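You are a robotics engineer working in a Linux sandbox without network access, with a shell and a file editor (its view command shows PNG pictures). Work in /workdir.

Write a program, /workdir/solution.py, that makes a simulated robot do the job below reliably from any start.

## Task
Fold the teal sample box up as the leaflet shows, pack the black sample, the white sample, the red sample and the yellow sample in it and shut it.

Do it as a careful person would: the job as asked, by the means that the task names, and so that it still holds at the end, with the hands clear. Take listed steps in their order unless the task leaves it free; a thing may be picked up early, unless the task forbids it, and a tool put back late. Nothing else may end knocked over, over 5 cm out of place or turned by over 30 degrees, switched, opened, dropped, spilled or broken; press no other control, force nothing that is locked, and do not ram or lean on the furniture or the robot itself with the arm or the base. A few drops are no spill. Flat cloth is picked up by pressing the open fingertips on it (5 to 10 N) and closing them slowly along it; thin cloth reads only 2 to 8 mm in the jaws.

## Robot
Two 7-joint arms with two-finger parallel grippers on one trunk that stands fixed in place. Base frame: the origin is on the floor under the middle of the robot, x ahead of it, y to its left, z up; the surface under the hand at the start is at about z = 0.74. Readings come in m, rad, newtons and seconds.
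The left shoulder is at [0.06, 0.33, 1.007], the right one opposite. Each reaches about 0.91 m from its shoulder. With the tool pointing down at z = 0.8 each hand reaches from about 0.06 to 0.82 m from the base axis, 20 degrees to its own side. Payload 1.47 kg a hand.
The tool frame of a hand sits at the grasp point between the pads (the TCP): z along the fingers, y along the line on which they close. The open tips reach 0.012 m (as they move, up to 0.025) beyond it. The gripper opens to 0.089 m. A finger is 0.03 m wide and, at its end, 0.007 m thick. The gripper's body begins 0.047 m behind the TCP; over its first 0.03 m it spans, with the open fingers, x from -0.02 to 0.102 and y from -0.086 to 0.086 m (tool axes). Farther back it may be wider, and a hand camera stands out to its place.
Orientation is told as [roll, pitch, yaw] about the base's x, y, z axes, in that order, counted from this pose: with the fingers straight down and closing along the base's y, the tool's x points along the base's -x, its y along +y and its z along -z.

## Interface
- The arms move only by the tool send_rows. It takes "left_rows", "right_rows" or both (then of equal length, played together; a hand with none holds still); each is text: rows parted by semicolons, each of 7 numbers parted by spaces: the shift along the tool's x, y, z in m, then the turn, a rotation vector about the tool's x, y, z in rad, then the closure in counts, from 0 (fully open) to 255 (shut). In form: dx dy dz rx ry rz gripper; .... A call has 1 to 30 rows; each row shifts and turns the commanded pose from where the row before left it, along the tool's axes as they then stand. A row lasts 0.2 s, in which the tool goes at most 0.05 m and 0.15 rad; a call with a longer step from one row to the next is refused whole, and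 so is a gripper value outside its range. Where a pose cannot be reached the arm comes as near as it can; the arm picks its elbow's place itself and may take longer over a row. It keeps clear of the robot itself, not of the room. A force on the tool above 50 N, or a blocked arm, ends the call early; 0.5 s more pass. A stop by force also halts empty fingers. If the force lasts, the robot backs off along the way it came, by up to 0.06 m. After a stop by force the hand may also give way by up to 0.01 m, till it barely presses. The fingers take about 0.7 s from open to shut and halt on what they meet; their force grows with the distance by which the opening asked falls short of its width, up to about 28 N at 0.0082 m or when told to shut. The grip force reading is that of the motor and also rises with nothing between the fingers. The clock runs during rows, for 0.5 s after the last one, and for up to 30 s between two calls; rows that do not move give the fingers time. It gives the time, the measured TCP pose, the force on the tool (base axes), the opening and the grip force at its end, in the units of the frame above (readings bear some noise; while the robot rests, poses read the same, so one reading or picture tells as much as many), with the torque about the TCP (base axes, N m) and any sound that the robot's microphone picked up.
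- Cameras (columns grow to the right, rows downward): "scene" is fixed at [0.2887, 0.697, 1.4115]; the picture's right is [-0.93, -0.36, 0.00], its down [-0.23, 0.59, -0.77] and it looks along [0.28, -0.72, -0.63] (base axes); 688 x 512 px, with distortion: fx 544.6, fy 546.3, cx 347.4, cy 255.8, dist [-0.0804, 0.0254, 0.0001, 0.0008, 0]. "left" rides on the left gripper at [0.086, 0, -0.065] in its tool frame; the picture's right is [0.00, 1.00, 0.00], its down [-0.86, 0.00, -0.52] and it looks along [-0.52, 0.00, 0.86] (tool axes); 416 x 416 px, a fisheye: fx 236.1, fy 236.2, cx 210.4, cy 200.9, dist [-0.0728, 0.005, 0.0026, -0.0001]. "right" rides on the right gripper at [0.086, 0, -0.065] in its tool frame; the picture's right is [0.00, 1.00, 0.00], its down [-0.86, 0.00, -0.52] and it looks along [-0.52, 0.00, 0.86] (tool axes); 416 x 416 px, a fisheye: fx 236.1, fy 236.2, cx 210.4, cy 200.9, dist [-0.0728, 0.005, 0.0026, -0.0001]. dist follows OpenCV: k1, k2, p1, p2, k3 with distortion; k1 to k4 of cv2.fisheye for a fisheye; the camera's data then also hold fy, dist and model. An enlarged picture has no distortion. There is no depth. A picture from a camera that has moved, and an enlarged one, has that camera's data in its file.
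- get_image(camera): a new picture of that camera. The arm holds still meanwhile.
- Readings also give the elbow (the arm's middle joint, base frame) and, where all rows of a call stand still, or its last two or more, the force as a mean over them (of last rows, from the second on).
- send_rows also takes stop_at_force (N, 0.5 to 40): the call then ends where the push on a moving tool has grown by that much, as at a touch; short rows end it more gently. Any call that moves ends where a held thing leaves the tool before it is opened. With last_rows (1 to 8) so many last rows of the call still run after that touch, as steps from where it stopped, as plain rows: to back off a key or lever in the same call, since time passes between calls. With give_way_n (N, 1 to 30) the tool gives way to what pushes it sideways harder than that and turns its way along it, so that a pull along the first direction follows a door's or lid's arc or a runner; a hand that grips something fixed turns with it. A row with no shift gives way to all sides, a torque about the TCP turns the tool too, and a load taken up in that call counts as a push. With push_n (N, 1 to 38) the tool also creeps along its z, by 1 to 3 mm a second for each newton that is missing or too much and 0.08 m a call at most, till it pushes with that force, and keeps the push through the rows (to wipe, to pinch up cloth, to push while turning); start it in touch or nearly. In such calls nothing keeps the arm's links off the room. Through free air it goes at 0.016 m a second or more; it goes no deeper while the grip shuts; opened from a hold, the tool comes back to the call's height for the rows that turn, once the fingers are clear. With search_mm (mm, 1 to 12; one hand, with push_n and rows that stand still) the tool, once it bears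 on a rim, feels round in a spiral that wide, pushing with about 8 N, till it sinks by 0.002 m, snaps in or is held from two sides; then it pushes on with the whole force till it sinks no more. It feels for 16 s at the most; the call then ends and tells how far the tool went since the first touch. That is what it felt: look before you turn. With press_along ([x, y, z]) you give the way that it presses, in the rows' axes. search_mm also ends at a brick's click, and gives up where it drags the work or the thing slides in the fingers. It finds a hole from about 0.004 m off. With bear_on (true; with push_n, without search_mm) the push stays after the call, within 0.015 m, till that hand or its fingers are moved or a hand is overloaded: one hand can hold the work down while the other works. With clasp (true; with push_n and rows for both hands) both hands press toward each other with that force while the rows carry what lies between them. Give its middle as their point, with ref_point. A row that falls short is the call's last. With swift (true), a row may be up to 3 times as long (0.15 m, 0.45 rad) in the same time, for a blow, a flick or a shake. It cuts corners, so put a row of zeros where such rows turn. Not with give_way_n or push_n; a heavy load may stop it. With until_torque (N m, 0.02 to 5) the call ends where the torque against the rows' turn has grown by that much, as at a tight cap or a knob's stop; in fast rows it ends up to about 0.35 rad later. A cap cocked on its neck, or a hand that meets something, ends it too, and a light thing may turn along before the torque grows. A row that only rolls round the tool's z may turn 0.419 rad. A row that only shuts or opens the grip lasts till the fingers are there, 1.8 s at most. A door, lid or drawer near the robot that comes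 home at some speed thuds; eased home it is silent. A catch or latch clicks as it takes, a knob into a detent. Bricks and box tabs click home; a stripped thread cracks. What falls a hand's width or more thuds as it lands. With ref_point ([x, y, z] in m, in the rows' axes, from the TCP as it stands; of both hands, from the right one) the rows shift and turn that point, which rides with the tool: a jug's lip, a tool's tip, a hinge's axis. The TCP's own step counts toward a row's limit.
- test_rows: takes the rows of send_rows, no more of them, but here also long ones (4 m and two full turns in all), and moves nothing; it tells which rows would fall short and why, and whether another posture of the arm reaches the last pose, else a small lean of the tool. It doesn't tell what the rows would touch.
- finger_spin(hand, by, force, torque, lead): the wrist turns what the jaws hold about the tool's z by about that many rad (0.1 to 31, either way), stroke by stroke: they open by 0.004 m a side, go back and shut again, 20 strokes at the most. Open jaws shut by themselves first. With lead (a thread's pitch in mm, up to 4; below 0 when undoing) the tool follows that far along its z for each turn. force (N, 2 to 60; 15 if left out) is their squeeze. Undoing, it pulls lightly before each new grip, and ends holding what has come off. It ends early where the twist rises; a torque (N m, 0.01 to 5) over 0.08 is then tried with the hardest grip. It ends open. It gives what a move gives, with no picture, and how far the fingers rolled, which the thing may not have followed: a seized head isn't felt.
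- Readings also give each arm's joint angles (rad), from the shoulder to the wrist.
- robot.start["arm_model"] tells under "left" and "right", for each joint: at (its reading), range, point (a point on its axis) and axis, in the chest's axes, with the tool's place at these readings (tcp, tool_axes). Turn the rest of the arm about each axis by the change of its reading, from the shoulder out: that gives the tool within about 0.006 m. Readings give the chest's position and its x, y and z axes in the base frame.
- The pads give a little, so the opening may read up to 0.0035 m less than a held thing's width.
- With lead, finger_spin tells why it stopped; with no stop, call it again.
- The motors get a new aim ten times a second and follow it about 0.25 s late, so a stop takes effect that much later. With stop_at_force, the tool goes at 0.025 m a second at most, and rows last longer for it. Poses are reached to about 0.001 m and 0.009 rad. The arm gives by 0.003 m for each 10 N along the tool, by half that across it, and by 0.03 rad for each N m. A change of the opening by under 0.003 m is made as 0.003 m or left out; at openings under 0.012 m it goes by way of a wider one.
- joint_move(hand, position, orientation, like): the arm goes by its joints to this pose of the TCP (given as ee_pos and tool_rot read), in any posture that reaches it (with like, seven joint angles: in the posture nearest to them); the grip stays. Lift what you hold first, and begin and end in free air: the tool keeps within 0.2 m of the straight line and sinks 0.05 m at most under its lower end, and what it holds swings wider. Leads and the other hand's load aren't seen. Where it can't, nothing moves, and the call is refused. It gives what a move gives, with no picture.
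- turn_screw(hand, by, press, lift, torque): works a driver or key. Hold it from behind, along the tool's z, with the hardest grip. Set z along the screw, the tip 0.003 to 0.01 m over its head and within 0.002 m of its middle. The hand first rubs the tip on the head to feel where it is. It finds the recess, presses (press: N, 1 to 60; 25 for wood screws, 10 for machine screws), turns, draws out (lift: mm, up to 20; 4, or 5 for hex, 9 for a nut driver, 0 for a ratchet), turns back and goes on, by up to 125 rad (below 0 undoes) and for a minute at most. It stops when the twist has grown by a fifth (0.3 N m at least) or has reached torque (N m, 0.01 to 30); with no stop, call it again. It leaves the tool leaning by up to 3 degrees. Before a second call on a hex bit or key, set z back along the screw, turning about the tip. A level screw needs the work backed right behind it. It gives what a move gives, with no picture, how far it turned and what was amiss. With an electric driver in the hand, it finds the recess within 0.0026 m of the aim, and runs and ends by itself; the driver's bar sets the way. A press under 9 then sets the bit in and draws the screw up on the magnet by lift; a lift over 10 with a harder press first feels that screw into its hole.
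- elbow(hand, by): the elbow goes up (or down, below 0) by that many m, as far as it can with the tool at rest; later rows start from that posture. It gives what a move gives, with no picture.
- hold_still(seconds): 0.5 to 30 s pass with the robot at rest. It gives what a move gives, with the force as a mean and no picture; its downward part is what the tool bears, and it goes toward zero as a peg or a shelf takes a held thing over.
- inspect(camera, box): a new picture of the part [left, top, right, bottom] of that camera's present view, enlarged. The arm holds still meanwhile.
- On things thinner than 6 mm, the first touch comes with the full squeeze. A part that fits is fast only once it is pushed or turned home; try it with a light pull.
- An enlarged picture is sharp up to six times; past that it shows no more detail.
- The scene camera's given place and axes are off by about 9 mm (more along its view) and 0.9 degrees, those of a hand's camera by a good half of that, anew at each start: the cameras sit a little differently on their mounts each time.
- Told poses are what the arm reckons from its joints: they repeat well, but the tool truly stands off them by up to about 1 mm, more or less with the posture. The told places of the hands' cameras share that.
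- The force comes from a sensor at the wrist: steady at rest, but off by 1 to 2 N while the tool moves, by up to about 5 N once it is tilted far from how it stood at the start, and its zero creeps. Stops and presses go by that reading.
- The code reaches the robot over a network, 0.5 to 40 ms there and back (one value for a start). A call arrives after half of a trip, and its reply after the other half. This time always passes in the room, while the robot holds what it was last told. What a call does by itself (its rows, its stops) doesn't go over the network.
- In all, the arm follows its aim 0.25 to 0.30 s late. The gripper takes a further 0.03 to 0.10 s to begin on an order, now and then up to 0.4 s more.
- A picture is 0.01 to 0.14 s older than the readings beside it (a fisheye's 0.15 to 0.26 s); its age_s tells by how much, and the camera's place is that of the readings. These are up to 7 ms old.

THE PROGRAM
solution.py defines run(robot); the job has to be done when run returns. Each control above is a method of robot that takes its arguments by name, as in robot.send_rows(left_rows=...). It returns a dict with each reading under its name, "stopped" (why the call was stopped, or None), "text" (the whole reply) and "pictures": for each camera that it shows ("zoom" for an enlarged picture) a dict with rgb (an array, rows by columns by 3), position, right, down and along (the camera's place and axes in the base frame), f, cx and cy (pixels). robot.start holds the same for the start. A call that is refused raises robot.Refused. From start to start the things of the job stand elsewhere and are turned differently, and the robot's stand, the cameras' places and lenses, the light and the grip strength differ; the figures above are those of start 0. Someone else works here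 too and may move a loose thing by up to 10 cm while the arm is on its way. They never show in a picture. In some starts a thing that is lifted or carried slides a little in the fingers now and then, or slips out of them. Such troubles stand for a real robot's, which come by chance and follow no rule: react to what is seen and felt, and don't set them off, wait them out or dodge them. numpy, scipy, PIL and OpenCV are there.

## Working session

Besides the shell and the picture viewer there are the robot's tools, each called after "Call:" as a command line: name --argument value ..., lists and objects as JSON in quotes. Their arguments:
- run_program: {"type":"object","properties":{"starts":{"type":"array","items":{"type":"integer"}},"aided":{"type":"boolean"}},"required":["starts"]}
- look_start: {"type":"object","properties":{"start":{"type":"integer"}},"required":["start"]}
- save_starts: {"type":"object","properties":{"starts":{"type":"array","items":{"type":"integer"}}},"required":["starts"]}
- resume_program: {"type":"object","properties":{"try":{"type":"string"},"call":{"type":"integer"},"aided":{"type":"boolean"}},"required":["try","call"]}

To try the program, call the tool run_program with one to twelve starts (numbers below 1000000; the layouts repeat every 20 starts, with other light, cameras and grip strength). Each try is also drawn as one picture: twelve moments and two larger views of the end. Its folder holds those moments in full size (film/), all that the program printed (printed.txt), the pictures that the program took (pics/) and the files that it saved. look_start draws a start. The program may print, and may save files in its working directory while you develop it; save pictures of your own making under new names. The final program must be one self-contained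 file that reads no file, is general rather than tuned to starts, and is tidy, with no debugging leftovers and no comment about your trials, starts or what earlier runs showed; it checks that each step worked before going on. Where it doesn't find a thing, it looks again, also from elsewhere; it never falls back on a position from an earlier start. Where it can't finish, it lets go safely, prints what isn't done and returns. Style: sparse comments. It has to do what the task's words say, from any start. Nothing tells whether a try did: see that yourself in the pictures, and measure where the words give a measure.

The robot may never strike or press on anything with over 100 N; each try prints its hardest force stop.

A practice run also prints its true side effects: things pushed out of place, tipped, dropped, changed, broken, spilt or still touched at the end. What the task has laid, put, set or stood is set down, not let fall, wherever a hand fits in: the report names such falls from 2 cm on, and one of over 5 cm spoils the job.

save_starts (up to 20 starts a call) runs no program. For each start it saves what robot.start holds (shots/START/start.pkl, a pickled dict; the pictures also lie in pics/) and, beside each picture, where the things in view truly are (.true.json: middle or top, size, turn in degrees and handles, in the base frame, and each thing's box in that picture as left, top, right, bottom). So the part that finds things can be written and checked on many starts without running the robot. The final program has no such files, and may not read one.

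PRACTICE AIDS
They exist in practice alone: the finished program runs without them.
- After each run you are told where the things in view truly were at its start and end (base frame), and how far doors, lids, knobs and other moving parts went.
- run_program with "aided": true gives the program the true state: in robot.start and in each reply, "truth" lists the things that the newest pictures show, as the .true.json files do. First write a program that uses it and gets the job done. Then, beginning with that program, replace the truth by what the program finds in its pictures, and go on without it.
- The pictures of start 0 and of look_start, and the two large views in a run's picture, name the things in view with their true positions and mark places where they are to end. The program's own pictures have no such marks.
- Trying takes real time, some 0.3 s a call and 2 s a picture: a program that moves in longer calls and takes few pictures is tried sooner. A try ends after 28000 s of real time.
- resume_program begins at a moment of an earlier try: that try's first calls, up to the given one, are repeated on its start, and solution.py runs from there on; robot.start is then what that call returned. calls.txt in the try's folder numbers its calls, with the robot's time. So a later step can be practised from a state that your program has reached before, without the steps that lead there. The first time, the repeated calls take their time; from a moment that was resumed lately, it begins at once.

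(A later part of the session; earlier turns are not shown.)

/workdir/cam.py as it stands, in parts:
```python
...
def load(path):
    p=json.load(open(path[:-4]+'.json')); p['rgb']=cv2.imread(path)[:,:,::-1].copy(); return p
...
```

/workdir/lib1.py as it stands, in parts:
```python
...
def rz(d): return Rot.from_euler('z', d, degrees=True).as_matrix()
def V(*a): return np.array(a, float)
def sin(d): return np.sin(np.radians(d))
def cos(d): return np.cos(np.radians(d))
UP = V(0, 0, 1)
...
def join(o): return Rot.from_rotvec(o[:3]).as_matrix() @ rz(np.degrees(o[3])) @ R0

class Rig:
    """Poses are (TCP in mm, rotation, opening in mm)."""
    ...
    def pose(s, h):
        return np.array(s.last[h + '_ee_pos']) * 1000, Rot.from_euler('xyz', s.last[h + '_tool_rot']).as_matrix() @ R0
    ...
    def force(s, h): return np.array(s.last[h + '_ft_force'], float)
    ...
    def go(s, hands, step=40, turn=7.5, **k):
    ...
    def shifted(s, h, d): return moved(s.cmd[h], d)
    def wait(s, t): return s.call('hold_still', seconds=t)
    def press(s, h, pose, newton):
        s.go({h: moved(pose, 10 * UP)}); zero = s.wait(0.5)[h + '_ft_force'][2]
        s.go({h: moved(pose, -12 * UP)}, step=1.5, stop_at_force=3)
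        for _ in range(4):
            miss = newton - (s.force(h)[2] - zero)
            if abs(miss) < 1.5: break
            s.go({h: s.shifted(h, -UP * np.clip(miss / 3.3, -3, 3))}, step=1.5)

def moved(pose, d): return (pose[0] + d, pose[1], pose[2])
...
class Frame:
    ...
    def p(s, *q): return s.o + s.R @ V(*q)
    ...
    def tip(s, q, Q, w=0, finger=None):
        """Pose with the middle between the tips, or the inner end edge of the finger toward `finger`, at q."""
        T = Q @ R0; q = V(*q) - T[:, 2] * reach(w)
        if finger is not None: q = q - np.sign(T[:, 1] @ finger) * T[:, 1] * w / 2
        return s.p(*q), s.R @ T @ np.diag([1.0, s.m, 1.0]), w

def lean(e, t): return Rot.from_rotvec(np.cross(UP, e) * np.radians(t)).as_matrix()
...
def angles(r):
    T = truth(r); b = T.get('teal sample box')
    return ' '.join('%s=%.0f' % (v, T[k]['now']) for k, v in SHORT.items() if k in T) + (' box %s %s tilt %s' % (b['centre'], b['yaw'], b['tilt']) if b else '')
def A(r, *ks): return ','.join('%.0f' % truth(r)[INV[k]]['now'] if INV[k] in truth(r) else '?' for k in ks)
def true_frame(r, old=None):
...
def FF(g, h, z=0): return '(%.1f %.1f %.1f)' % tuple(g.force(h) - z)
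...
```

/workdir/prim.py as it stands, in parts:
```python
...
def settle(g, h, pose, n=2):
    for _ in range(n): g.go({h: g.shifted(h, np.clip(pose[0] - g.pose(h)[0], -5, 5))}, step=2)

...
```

View /workdir/runs/027_start7/film.png

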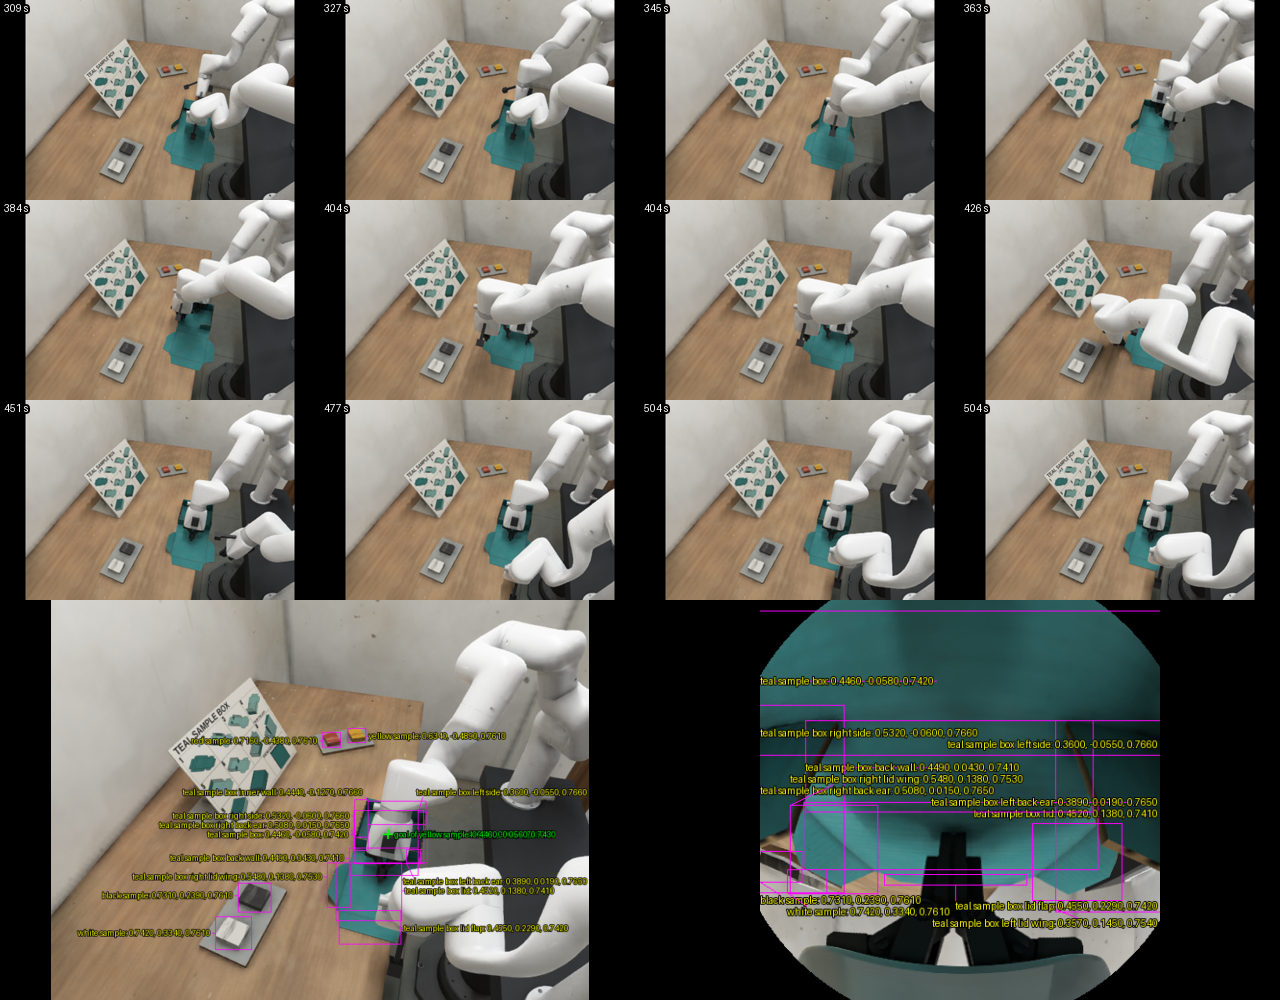

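```bash
cd /workdir; cat runs/027_start7/calls.txt | sed -n '200,226p' | cut -c1-150; ls v; python3 -c "
import json
print(json.dumps(json.load(open('shots/7/pics/000_scene.true.json')))[:3500])"
```

```text
200 440.4 s send_rows
201 441.3 s send_rows
202 442.3 s send_rows
203 443.2 s send_rows
204 444.1 s send_rows
205 451.3 s send_rows
206 453.5 s send_rows
207 455.6 s send_rows
208 457.8 s send_rows
209 459.9 s send_rows
210 462.1 s send_rows
211 464.2 s send_rows
212 467.8 s send_rows
213 471.7 s send_rows
214 473.1 s send_rows
215 475.1 s send_rows
216 476.9 s send_rows
217 480.0 s send_rows
218 482.1 s send_rows
219 484.3 s send_rows
220 486.4 s send_rows
221 488.6 s send_rows
222 489.9 s send_rows
223 500.4 s hold_still
224 504.2 s send_rows
225 504.2 s get_image
all0.png
all1.png
blank.png
blank_o.png
leaf.png
m.png
ortho.png
{"time_s": 0.0, "things": [{"name": "teal sample box", "centre": [0.582, -0.102, 0.741], "size": [0.173, 0.153, 0.003], "yaw": -1.0, "tilt": 0, "foot_top_z": [0.74, 0.743], "box": [333, 246, 421, 307]}, {"name": "black sample", "centre": [0.731, 0.239, 0.761], "size": [0.06, 0.05, 0.018], "yaw": -7.0, "tilt": 0, "foot_top_z": [0.752, 0.77], "box": [239, 362, 281, 399]}, {"name": "teal sample box inside", "top": [0.582, -0.1, 0.743], "size": [0.146, 0.116], "yaw": -1.0}, {"name": "white sample", "centre": [0.742, 0.334, 0.761], "size": [0.06, 0.05, 0.018], "yaw": -7.0, "tilt": 0, "foot_top_z": [0.752, 0.77], "box": [210, 405, 256, 447]}, {"name": "red sample", "centre": [0.716, -0.438, 0.761], "size": [0.06, 0.05, 0.018], "yaw": 122.0, "tilt": 0, "foot_top_z": [0.752, 0.77], "box": [347, 169, 370, 188]}, {"name": "yellow sample", "centre": [0.634, -0.489, 0.761], "size": [0.06, 0.05, 0.018], "yaw": 122.0, "tilt": 0, "foot_top_z": [0.752, 0.77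], "box": [379, 164, 402, 182]}, {"name": "teal sample box left lid wing", "centre": [0.484, 0.098, 0.741], "handles": [[0.47, 0.11, 0.741]], "moves": "turns", "axis": [0.01, 1.0, 0.0], "pivot": [0.502, 0.095, 0.741], "now": 0.0, "shut_open": [90.0, 0.0], "box": [388, 326, 416, 379]}, {"name": "teal sample box left back ear", "centre": [0.473, -0.001, 0.741], "handles": [[0.483, 0.02, 0.741]], "moves": "turns", "axis": [1.0, -0.01, 0.0], "pivot": [0.472, -0.028, 0.741], "now": 0.0, "shut_open": [90.0, 0.0], "box": [405, 306, 429, 330]}, {"name": "teal sample box lid", "centre": [0.584, 0.094, 0.741], "moves": "turns", "axis": [1.0, -0.01, 0.0], "pivot": [0.584, 0.023, 0.741], "now": 0.0, "shut_open": [90.0, 0.0], "box": [306, 307, 402, 383]}, {"name": "teal sample box left front ear", "centre": [0.471, -0.203, 0.741], "handles": [[0.48, -0.226, 0.741]], "moves": "turns", "axis": [-1.0, 0.01, 0.0], "pivot": [0.47, -0.174, 0.741], "now": -0.0, "shut_open": [90.0, 0.0], "box": [422, 250, 433, 263]}, {"name": "teal sample box back wall", "centre": [0.583, -0.001, 0.741], "moves": "turns", "axis": [1.0, -0.01, 0.0], "pivot": [0.583, -0.025, 0.741], "now": -0.0, "shut_open": [90.0, 0.0], "box": [326, 290, 408, 325]}, {"name": "teal sample box lid flap", "centre": [0.585, 0.185, 0.741], "handles": [[0.585, 0.198, 0.741]], "moves": "turns", "axis": [1.0, -0.01, 0.0], "pivot": [0.585, 0.166, 0.741], "now": 0.0, "shut_open": [90.0, 0.0], "box": [307, 362, 385, 399]}, {"name": "teal sample box left side", "centre": [0.472, -0.101, 0.741], "moves": "turns", "axis": [0.01, 1.0, 0.0], "pivot": [0.496, -0.101, 0.741], "now": 0.0, "shut_open": [90.0, 0.0], "box": [409, 260, 434, 311]}, {"name": "teal sample box inner wall", "centre": [0.581, -0.257, 0.741], "handles": [[0.581, -0.273, 0.741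]], "moves": "turns", "axis": [-1.0, 0.01, 0.0], "pivot": [0.581, -0.233, 0.741], "now": 0.0, "shut_open": [90.0, 0.0], "box": [359, 221, 424, 244]}, {"name": "teal sample box wall top", "centre": [0.581, -0.23, 0.741], "moves": "turns", "axis": [-1.0, 0.01, 0.0], "pivot": [0.581, -0.226, 0.741], "now": -0.0, "shut_open": [90.0, 0.0], "box": [358, 232, 423, 246]}, {"name": "teal sample box front wall", "centre": [0.581, -0.203, 0.741], "moves": "turns", "axis": [-1.0, 0.01, 0.0], "pivot": [0.581, -0.178, 0.741], "now": -0.0, "shut_open": [90.0, 0.0], "box": [352, 233, 423, 259]}]}
```

View /workdir/v/leaf.png

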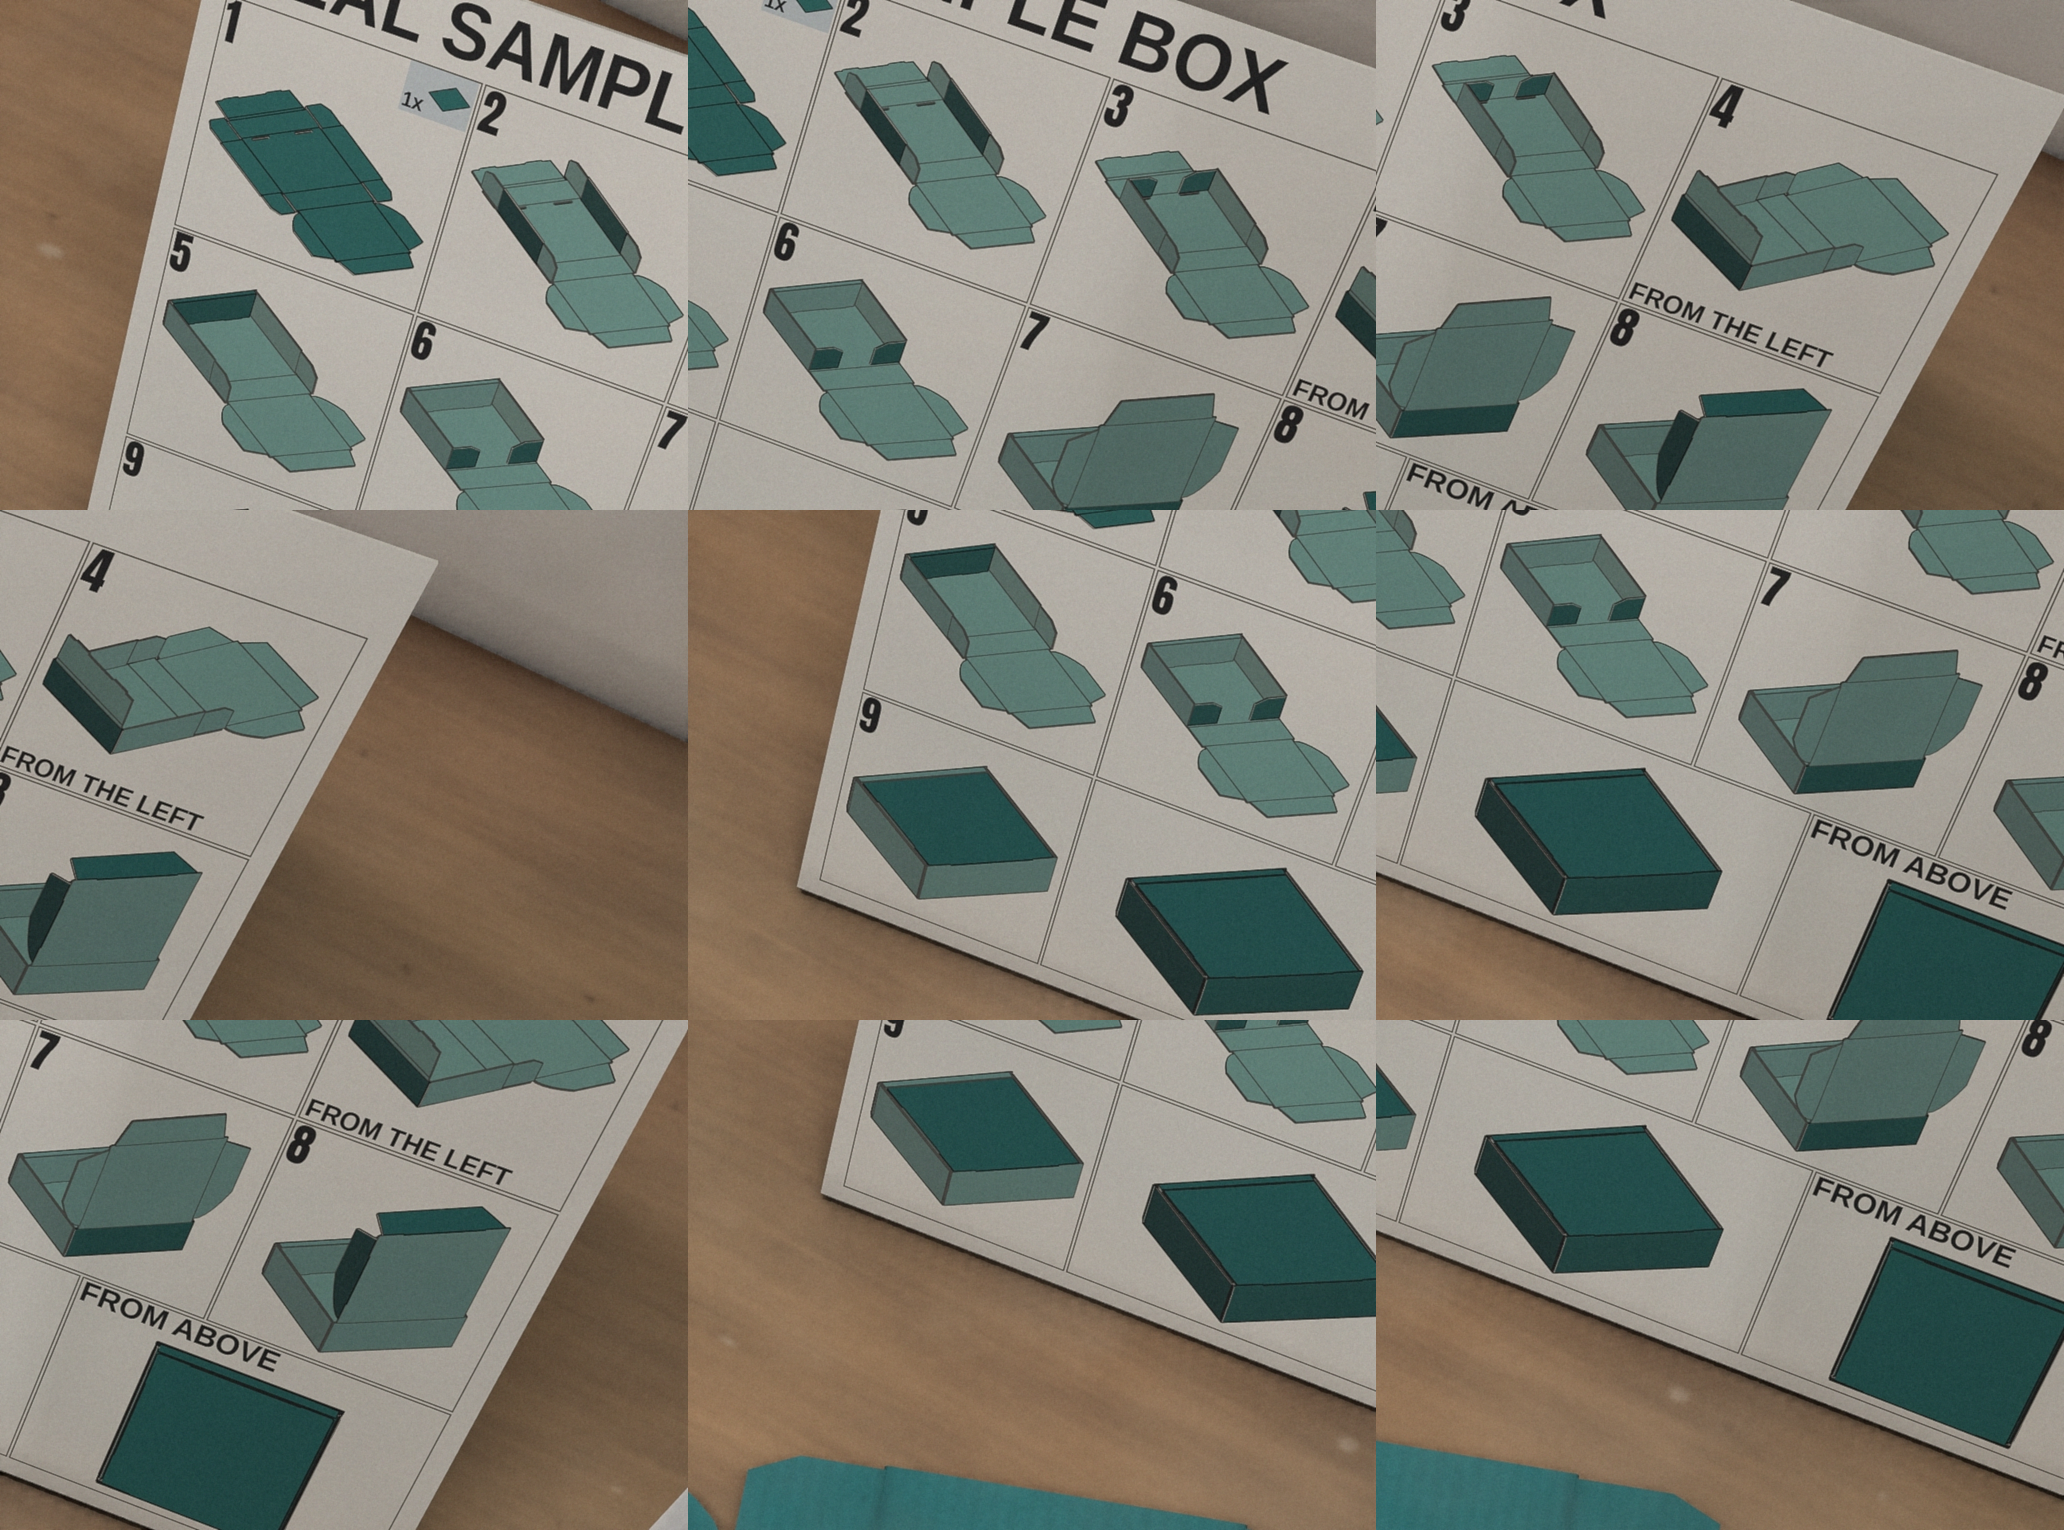

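View /workdir/v/blank_o.png

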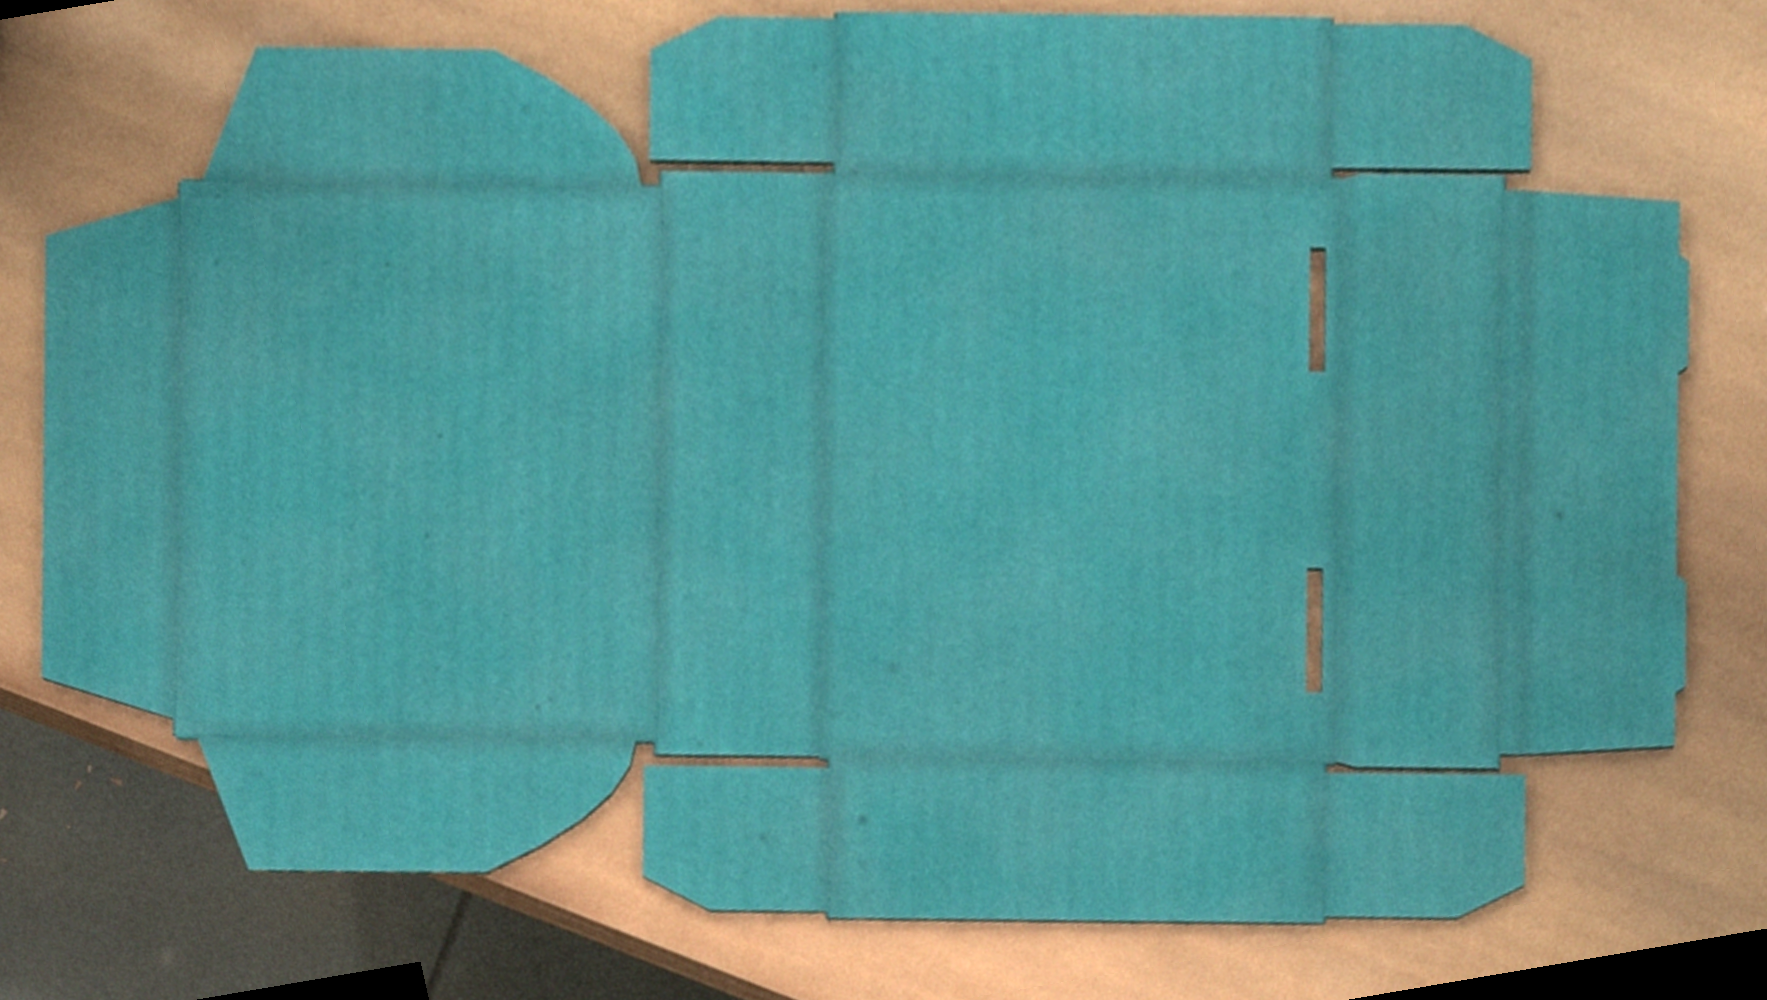

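```bash
cd /workdir; python3 - <<'E'
import json,glob,numpy as np
for s in range(20):
    T={}
    for c in ('scene','left','right'):
        for t in json.load(open(f'shots/{s}/pics/000_{c}.true.json'))['things']: T[t['name']]=t
    o=f'{s:2d} '
    for k in ('teal sample box','black sample','white sample','red sample','yellow sample'):
        t=T.get(k); o+= ('%s(%4.0f %4.0f %4.0f) '%(k[0],t['centre'][0]*1e3,t['centre'][1]*1e3,t['yaw']) if t else k[0]+'?'+' '*16)
    print(o, {tuple(T[k]['size']) for k in T if k.endswith('sample')}, T.get('teal sample box',{}).get('foot_top_z'), [k for k in T if 'sample' not in k])
E
ls runs/002_start13/pics | head -40; head -c 1500 shots/7/pics/000_left.json
```

```text
 0 t( 625 -105   11) b( 610  351  -93) w( 705  346  -93) r( 564 -443   68) y( 475 -408   68)  {(0.06, 0.05, 0.018)} [0.74, 0.743] []
 1 t( 588 -136    7) b( 697  398  151) w( 651  314  151) r( 760 -378  123) y( 679 -429  123)  {(0.06, 0.05, 0.018)} [0.74, 0.743] []
 2 t( 505  -62   -9) b( 507  409 -118) w( 592  364 -118) r( 615 -298 -103) y( 709 -319 -103)  {(0.06, 0.05, 0.018)} [0.74, 0.743] []
 3 t( 577   66    4) b( 708  544  120) w( 625  496  120) r( 632 -313 -101) y( 726 -332 -101)  {(0.06, 0.05, 0.018)} [0.74, 0.743] ['parts board']
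 4 t( 553  -38  -18) b( 700  467  159) w( 665  378  159) r( 576 -429  -45) y( 644 -361  -45)  {(0.06, 0.05, 0.018)} [0.74, 0.743] ['parts board']
 5 t( 648    6   -2) b( 654  483  139) w( 592  411  139) r( 512 -341 -120) y( 596 -388 -120)  {(0.06, 0.05, 0.018)} [0.74, 0.743] ['parts board']
 6 t( 518  -21 -137) b( 706  353   46) w( 637  419   46) r( 546 -397 -140) y( 608 -470 -140)  {(0.06, 0.05, 0.018)} [0.74, 0.743] []
 7 t( 582 -102   -1) b( 731  239   -7) w( 742  334   -7) r( 716 -438  122) y( 634 -489  122)  {(0.06, 0.05, 0.018)} [0.74, 0.743] []
 8 t( 586 -149  -13) b( 527  264  -57) w( 608  316  -57) r( 787 -430  132) y( 715 -495  132)  {(0.06, 0.05, 0.018)} [0.74, 0.743] ['parts board']
 9 t( 616   76  138) b( 570  374  -38) w( 629  450  -38) r( 507 -409  -58) y( 589 -358  -58)  {(0.06, 0.05, 0.018)} [0.74, 0.743] ['parts board']
10 t( 507 -115   33) b( 544  305  -82) w( 639  319  -82) r( 646 -419  -81) y( 741 -405  -81)  {(0.06, 0.05, 0.018)} [0.74, 0.743] []
11 t( 444   36   13) b( 571  506 -112) w( 660  470 -112) r( 510 -336  119) y( 426 -383  119)  {(0.06, 0.05, 0.018)} [0.74, 0.743] []
12 t( 430  -89    3) b( 583  238   -8) w( 596  333   -8) r( 492 -441   83) y( 397 -429   83)  {(0.06, 0.05, 0.018)} [0.74, 0.743] []
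13 t( 578  -10   21) b( 694  426  103) w( 601  405  103) r( 597 -332 -118) y( 682 -377 -118)  {(0.06, 0.05, 0.018)} [0.74, 0.743] ['parts board']
14 t( 555   15   -1) b( 654  528  151) w( 607  444  151) r( 570 -375  -17) y( 599 -284  -17)  {(0.06, 0.05, 0.018)} [0.74, 0.743] ['parts board']
15 t( 499  -54   29) b( 688  377  124) w( 609  323  124) r( 499 -526   19) y( 467 -436   19)  {(0.06, 0.05, 0.018)} [0.74, 0.743] []
16 t( 457   32   14) b( 399  427  -94) w( 495  421  -94) r( 667 -288  105) y( 574 -314  105)  {(0.06, 0.05, 0.018)} [0.74, 0.743] ['parts board']
17 t( 540  -52    9) b( 655  442  114) w( 568  402  114) r( 521 -339 -108) y( 612 -368 -108)  {(0.06, 0.05, 0.018)} [0.74, 0.743] []
18 t( 634  -68   12) b( 789  488  129) w( 714  428  129) r( 694 -392  -63) y( 780 -348  -63)  {(0.06, 0.05, 0.018)} [0.74, 0.743] ['parts board']
19 t( 620  -28   10) b( 687  481  171) w( 672  387  171) r( 548 -361 -115) y( 635 -402 -115)  {(0.06, 0.05, 0.018)} [0.74, 0.743] ['parts board']
000_left.json
000_left.png
000_right.json
000_right.png
000_scene.json
000_scene.png
001_zoom.json
001_zoom.png
002_zoom.json
002_zoom.png
003_zoom.json
003_zoom.png
004_zoom.json
004_zoom.png
005_zoom.json
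005_zoom.png
006_zoom.json
006_zoom.png
007_zoom.json
007_zoom.png
008_zoom.json
008_zoom.png
009_zoom.json
009_zoom.png
010_zoom.json
010_zoom.png
011_zoom.json
011_zoom.png
012_zoom.json
012_zoom.png
013_zoom.json
013_zoom.png
{"position": [0.3715, 0.0733, 1.0575], "right": [-0.0001, 1.0, 0.0001], "down": [0.8559, 0.0001, 0.5171], "along": [0.5171, 0.0001, -0.8559], "f": 236.1, "cx": 210.4, "cy": 200.9, "fy": 236.2, "dist": [-0.0728, 0.005, 0.0026, -0.0001], "model": "fisheye", "age_s": 0.197}
```

View /workdir/v/ortho.png

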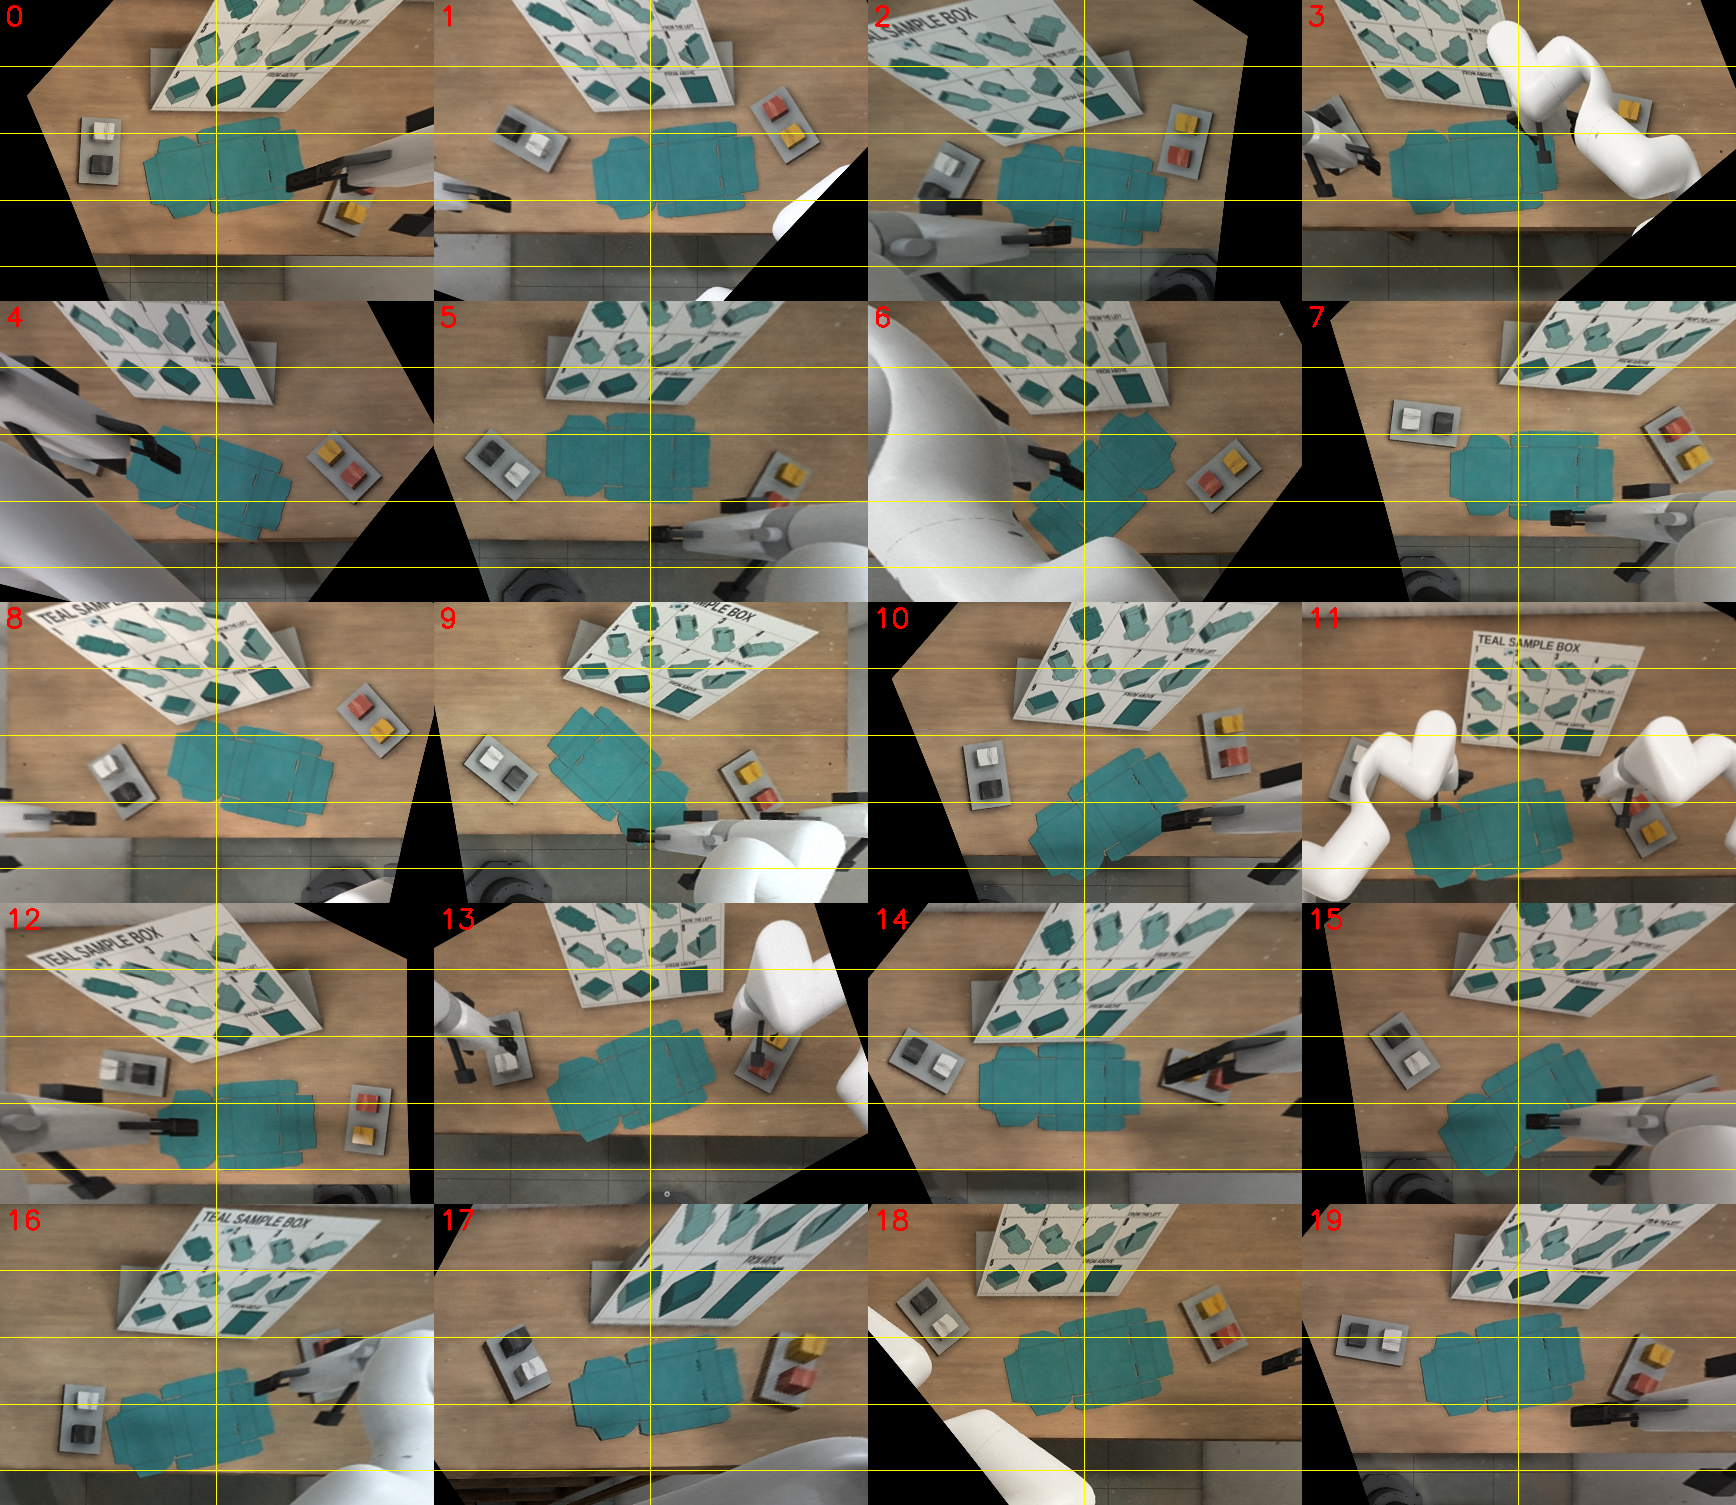

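```bash
cd /workdir; cat >> prim.py <<'E'

def pusher(B, hinge, e, L, a, t=20, low=9, bite=0, cam=-1):
    """Shut fingers, leaning t toward e, whose narrow side holds a panel at angle a."""
    along, out = cos(a) * e + sin(a) * UP, sin(a) * e - cos(a) * UP
    back, side = sin(t) * e + cos(t) * UP, cos(t) * e - sin(t) * UP
    if a < 90 - t: c = hinge + (L - bite * min(1, (90 - t - a) / 30)) * along + 1.5 * out - (low - 3) * back + 3 * side
    else: c = hinge + (L - low + 3) * along + 4.5 * out
    return B.tip(c + 12 * side - 3 * back, lean(e, t) @ rz(np.degrees(np.arctan2(-cam * e[1], -cam * e[0]))))
E
cat > e17.py <<'E'
def run(robot):
    g = Rig(robot); B = true_frame(robot.start); L_, F_ = B.lid, B.front; edge = 393.8
    for sx, key in ((-1, 'LW'), (1, 'RW')):
        B = true_frame(g.last); log = []
        def at(a, b=0): return pusher(B, V(82 * sx, 230, 1.5), sx * X, 41, a, np.interp(a, (120, 160), (20, 12)), 11, b)
        g.go({L_: [g.shifted(L_, 30 * UP), moved(at(30), 70 * UP)]}); g.go({L_: at(30)}, step=15); z = g.force(L_); a0 = 30
        for a in (70, 110, 140, 158):
            r = g.go({L_: [at(b) for b in np.linspace(a0, a, 5)[1:]]}, step=4); a0 = a; log.append('%d:%s%s' % (a, A(r, key), FF(g, L_, z)))
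        for i in range(2):
            settle(g, L_, at(158), 1); log.append('s:%s%s%s' % (A(g.last, key), FF(g, L_, z), np.round(g.pose(L_)[0] - at(158)[0], 1)))
        g.wait(15)
        r = g.go({L_: [at(b) for b in np.arange(148, 70, -10)] + [moved(at(75), 50 * UP)]}, step=8)
        print(key, ' '.join(log), 'rest', A(r, key), g.n)
    print(angles(g.last))
    g.go({L_: B.tip((-60, 330, 120), rz(270))})
    g.go({F_: g.shifted(F_, 20 * UP)}, step=10); B = true_frame(g.last)
    g.go({F_: B.tip((0, 205, 90), lean(-Y, 25) @ rz(180))})
    g.press(F_, B.tip((0, 205, 8), lean(-Y, 25) @ rz(180)), 20)
    for i in range(3):
        B = true_frame(g.last); miss = edge + 33 - B.p(0, 290, 0)[0]; print('drag', np.round(B.o, 1), round(B.yaw, 1), round(miss, 1))
        if abs(miss) < 3: break
        g.go({F_: g.shifted(F_, V(miss * 0.9, 0, 0))}, step=5)
    B = true_frame(g.last); log = []; print(g.n)
    def at(a, b=4): return pusher(B, V(-57, 267.7, 1.5), Y, 41.3, a, 20, 10, b, 1)
    g.go({L_: moved(at(0, -12), 40 * UP)}); g.go({L_: at(0, -12)}, step=5, stop_at_force=5); z = g.force(L_); a0 = 0
    for a in (0, 20, 45, 70, 100):
        r = g.go({L_: [at(b) for b in np.linspace(a0, a, 5)[1:]]}, step=4); a0 = a; log.append('%d:%s%s' % (a, A(r, 'FL', 'LID'), FF(g, L_, z)))
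    r = g.go({L_: [at(b) for b in np.arange(90, 25, -10)] + [at(30, -6), moved(at(30, -6), 50 * UP)]}, step=8)
    print('FL', ' '.join(log), 'rest', angles(r), g.n)
    g.go({F_: [g.shifted(F_, 80 * UP), B.tip((0, -20, 90), lean(-Y, 20) @ rz(180))]}); B = true_frame(g.last)
    g.press(F_, B.tip((0, -20, 8), lean(-Y, 20) @ rz(180)), 20); B = true_frame(g.last); log = []; print(g.n)
    def at(a, l=0, b=5):
        if l == 0: return pusher(B, V(-62, 76.5, 1.5), Y, 192, a, 35, 14, b, -1)
        return pusher(B, V(-62, 76.5, 49.6), Y, 144, 90 + l, 35, 14, b, -1)
    g.go({L_: moved(at(0, 0, -20), 60 * UP)}); g.go({L_: at(0, 0, -20)}, step=5, stop_at_force=5); z = g.force(L_); s0 = (0, 0)
    for s in ((0, 0), (15, 0), (35, 0), (60, 0), (90, 0), (90, 20), (90, 42)):
        r = g.go({L_: [at(*b) for b in np.linspace(s0, s, 5)[1:]]}, step=10); s0 = s; log.append('%s:%s%s' % (s, A(r, 'BW', 'LID', 'FL'), FF(g, L_, z)))
    print(' '.join(log), angles(r), g.n); g.wait(15)
    r = g.go({L_: [at(90, l) for l in (30, 15, 0)] + [at(a) for a in (80, 70, 60, 50)] + [moved(at(50), V(0, 30, 60))]}, step=12)
    print('rest', angles(r), g.n)
E
cat lib1.py prim.py e17.py > solution.py
```

```text
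(no output)
```

Call:
resume_program --try "runs/027_start7" --call 212 --aided true

```text
start 7: the program ran to its end; ended at 631 s after 61 calls; force stops 0; side effects: none; picture: runs/028_start7/film.png
truly, at the start (base frame, m): teal sample box middle [0.582, -0.102, 0.741], turned -1.0 degrees; black sample middle [0.731, 0.239, 0.761], turned -7.0 degrees; teal sample box inside top [0.582, -0.1, 0.743], turned -1.0 degrees; white sample middle [0.742, 0.334, 0.761], turned -7.0 degrees; red sample middle [0.716, -0.438, 0.761], turned 122.0 degrees; yellow sample middle [0.634, -0.489, 0.761], turned 122.0 degrees; teal sample box left lid wing middle [0.484, 0.098, 0.741], turned to 0.0 degrees (shut 90.0, open 0.0); teal sample box left back ear middle [0.473, -0.001, 0.741], turned to 0.0 degrees (shut 90.0, open 0.0); teal sample box lid middle [0.584, 0.094, 0.741], turned to 0.0 degrees (shut 90.0, open 0.0); teal sample box left front ear middle [0.471, -0.203, 0.741], turned to -0.0 degrees (shut 90.0, open 0.0); teal sample box back wall middle [0.583, -0.001, 0.741], turned to -0.0 degrees (shut 90.0, open 0.0); teal sample box lid flap middle [0.585, 0.185, 0.741], turned to 0.0 degrees (shut 90.0, open 0.0); teal sample box left side middle [0.472, -0.101, 0.741], turned to 0.0 degrees (shut 90.0, open 0.0); teal sample box inner wall middle [0.581, -0.257, 0.741], turned to 0.0 degrees (shut 90.0, open 0.0); teal sample box wall top middle [0.581, -0.23, 0.741], turned to -0.0 degrees (shut 90.0, open 0.0); teal sample box front wall middle [0.581, -0.203, 0.741], turned to -0.0 degrees (shut 90.0, open 0.0)
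truly, at the end (base frame, m): teal sample box middle [0.416, -0.09, 0.741], turned -1.0 degrees; black sample middle [0.731, 0.239, 0.761], turned -7.0 degrees; teal sample box inside top [0.416, -0.088, 0.743], turned -1.0 degrees; white sample middle [0.742, 0.334, 0.761], turned -7.0 degrees; red sample middle [0.716, -0.438, 0.761], turned 122.0 degrees; yellow sample middle [0.634, -0.489, 0.761], turned 122.0 degrees; teal sample box inner wall middle [0.415, -0.16, 0.766], turned to 89.3 degrees (shut 90.0, open 0.0); teal sample box wall top middle [0.414, -0.163, 0.79], turned to 89.8 degrees (shut 90.0, open 0.0); teal sample box left side middle [0.33, -0.088, 0.766], turned to 90.2 degrees (shut 90.0, open 0.0); teal sample box left front ear middle [0.357, -0.162, 0.765], turned to 89.6 degrees (shut 90.0, open 0.0); teal sample box left back ear middle [0.359, -0.014, 0.765], turned to 87.5 degrees (shut 90.0, open 0.0); teal sample box right side middle [0.503, -0.092, 0.766], turned to 90.0 degrees (shut 90.0, open 0.0); teal sample box right front ear middle [0.472, -0.165, 0.766], turned to 89.6 degrees (shut 90.0, open 0.0); teal sample box right back ear middle [0.478, -0.016, 0.765], turned to 86.6 degrees (shut 90.0, open 0.0); teal sample box back wall middle [0.419, 0.011, 0.742], turned to 0.4 degrees (shut 90.0, open 0.0); teal sample box lid middle [0.421, 0.106, 0.742], turned to -0.5 degrees (shut 90.0, open 0.0)
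truly, parts that move: teal sample box left lid wing turns from 90 (shut) to 0 (open) degrees: 0 at the start, -0.2 to 148.9 on the way, 88.5 at the end; teal sample box left back ear turns from 90 (shut) to 0 (open) degrees: 0 at the start, -24.8 to 158.4 on the way, 87.5 at the end; teal sample box lid turns from 90 (shut) to 0 (open) degrees: 0 at the start, -0.5 to 0.8 on the way, -0.5 at the end; teal sample box left front ear turns from 90 (shut) to 0 (open) degrees: -0 at the start, -0 to 90 on the way, 89.6 at the end; teal sample box back wall turns from 90 (shut) to 0 (open) degrees: -0 at the start, -0.1 to 0.4 on the way, 0.4 at the end; teal sample box lid flap turns from 90 (shut) to 0 (open) degrees: 0 at the start, 0 to 99.7 on the way, 17.4 at the end; teal sample box left side turns from 90 (shut) to 0 (open) degrees: 0 at the start, 0 to 90.2 on the way, 90.2 at the end; teal sample box inner wall turns from 90 (shut) to 0 (open) degrees: 0 at the start, 0 to 99.8 on the way, 89.3 at the end
LW 70:44(-5.4 4.8 8.6) 110:96(6.5 4.6 16.3) 140:124(4.3 -2.3 -0.7) 158:146(5.0 -3.2 -0.2) s:149(5.3 -3.9 1.1)[ 0.7 -1.   0. ] s:149(5.9 -4.3 0.6)[ 0.5 -0.5  0. ] rest 89 10
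RW 70:67(1.9 1.0 -3.5) 110:98(4.1 1.4 -1.6) 140:131(3.1 1.2 -0.5) 158:151(1.8 0.2 0.3) s:153(3.2 0.3 -0.2)[0.8 0.1 0.6] s:154(3.1 0.2 -0.1)[ 0.1  0.2 -0.1] rest 93 21
LS=90 RS=90 LBE=88 RBE=87 IW=90 BW=-0 LID=0 LW=89 RW=93 FL=0 box [0.437, -0.06, 0.742] -5.0 tilt 0
drag [437.  -59.1 740. ] -4.6 -33.3
drag [416.7 -58.6 740. ] -4.0 -10.1
drag [408.9 -58.8 740. ] -4.0 -2.4
34
FL 0:0,0(-1.0 4.4 0.8) 20:16,0(-0.5 4.9 -2.7) 45:42,0(-0.3 3.2 -1.9) 70:68,0(-1.1 2.4 -1.8) 100:100,0(0.0 2.7 0.1) rest LS=90 RS=90 LBE=88 RBE=87 IW=90 BW=-0 LID=0 LW=88 RW=93 FL=48 box [0.409, -0.06, 0.742] -4.0 tilt 0 42
50
(0, 0):?,?,0(-2.2 16.6 18.3) (15, 0):?,?,17(0.2 -0.6 -0.5) (35, 0):0,?,?(0.6 -1.0 -0.6) (60, 0):0,?,?(0.0 -1.0 -0.6) (90, 0):0,?,?(0.2 -0.9 -0.6) (90, 20):0,?,?(0.3 -0.6 -0.7) (90, 42):0,?,?(0.4 -0.2 -0.6) LS=90 RS=90 LFE=90 RFE=90 LBE=88 RBE=87 FW=89 WT=90 IW=89 BW=0 box [0.416, -0.09, 0.741] -1.0 tilt 0 59
rest LS=90 RS=90 LFE=90 RFE=90 LBE=88 RBE=87 FW=89 WT=90 IW=89 BW=0 box [0.416, -0.09, 0.741] -1.0 tilt 0 61
```

```bash
cd /workdir; cat runs/028_start7/calls.txt | sed -n '212,216p;252,275p' | cut -c1-100; ls runs/028_start7/film
```

```text
212 467.8 s send_rows
213 468.7 s send_rows
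214 470.4 s send_rows
215 472.5 s send_rows
216 474.7 s send_rows
252 569.6 s send_rows
253 571.7 s send_rows
254 575.5 s send_rows
255 577.8 s send_rows
256 578.9 s send_rows
257 579.9 s hold_still
258 581.9 s send_rows
259 582.9 s send_rows
260 583.8 s send_rows
261 584.8 s send_rows
262 585.5 s send_rows
263 591.3 s send_rows
264 592.5 s send_rows
265 594.8 s send_rows
266 597.0 s send_rows
267 599.1 s send_rows
268 601.9 s send_rows
269 604.8 s send_rows
270 607.0 s send_rows
271 609.1 s send_rows
272 624.6 s hold_still
273 630.5 s send_rows
00_327s.png
01_345s.png
02_363s.png
03_404s.png
04_426s.png
05_451s.png
06_477s.png
07_505s.png
08_532s.png
09_592s.png
10_625s.png
11_631s.png
```

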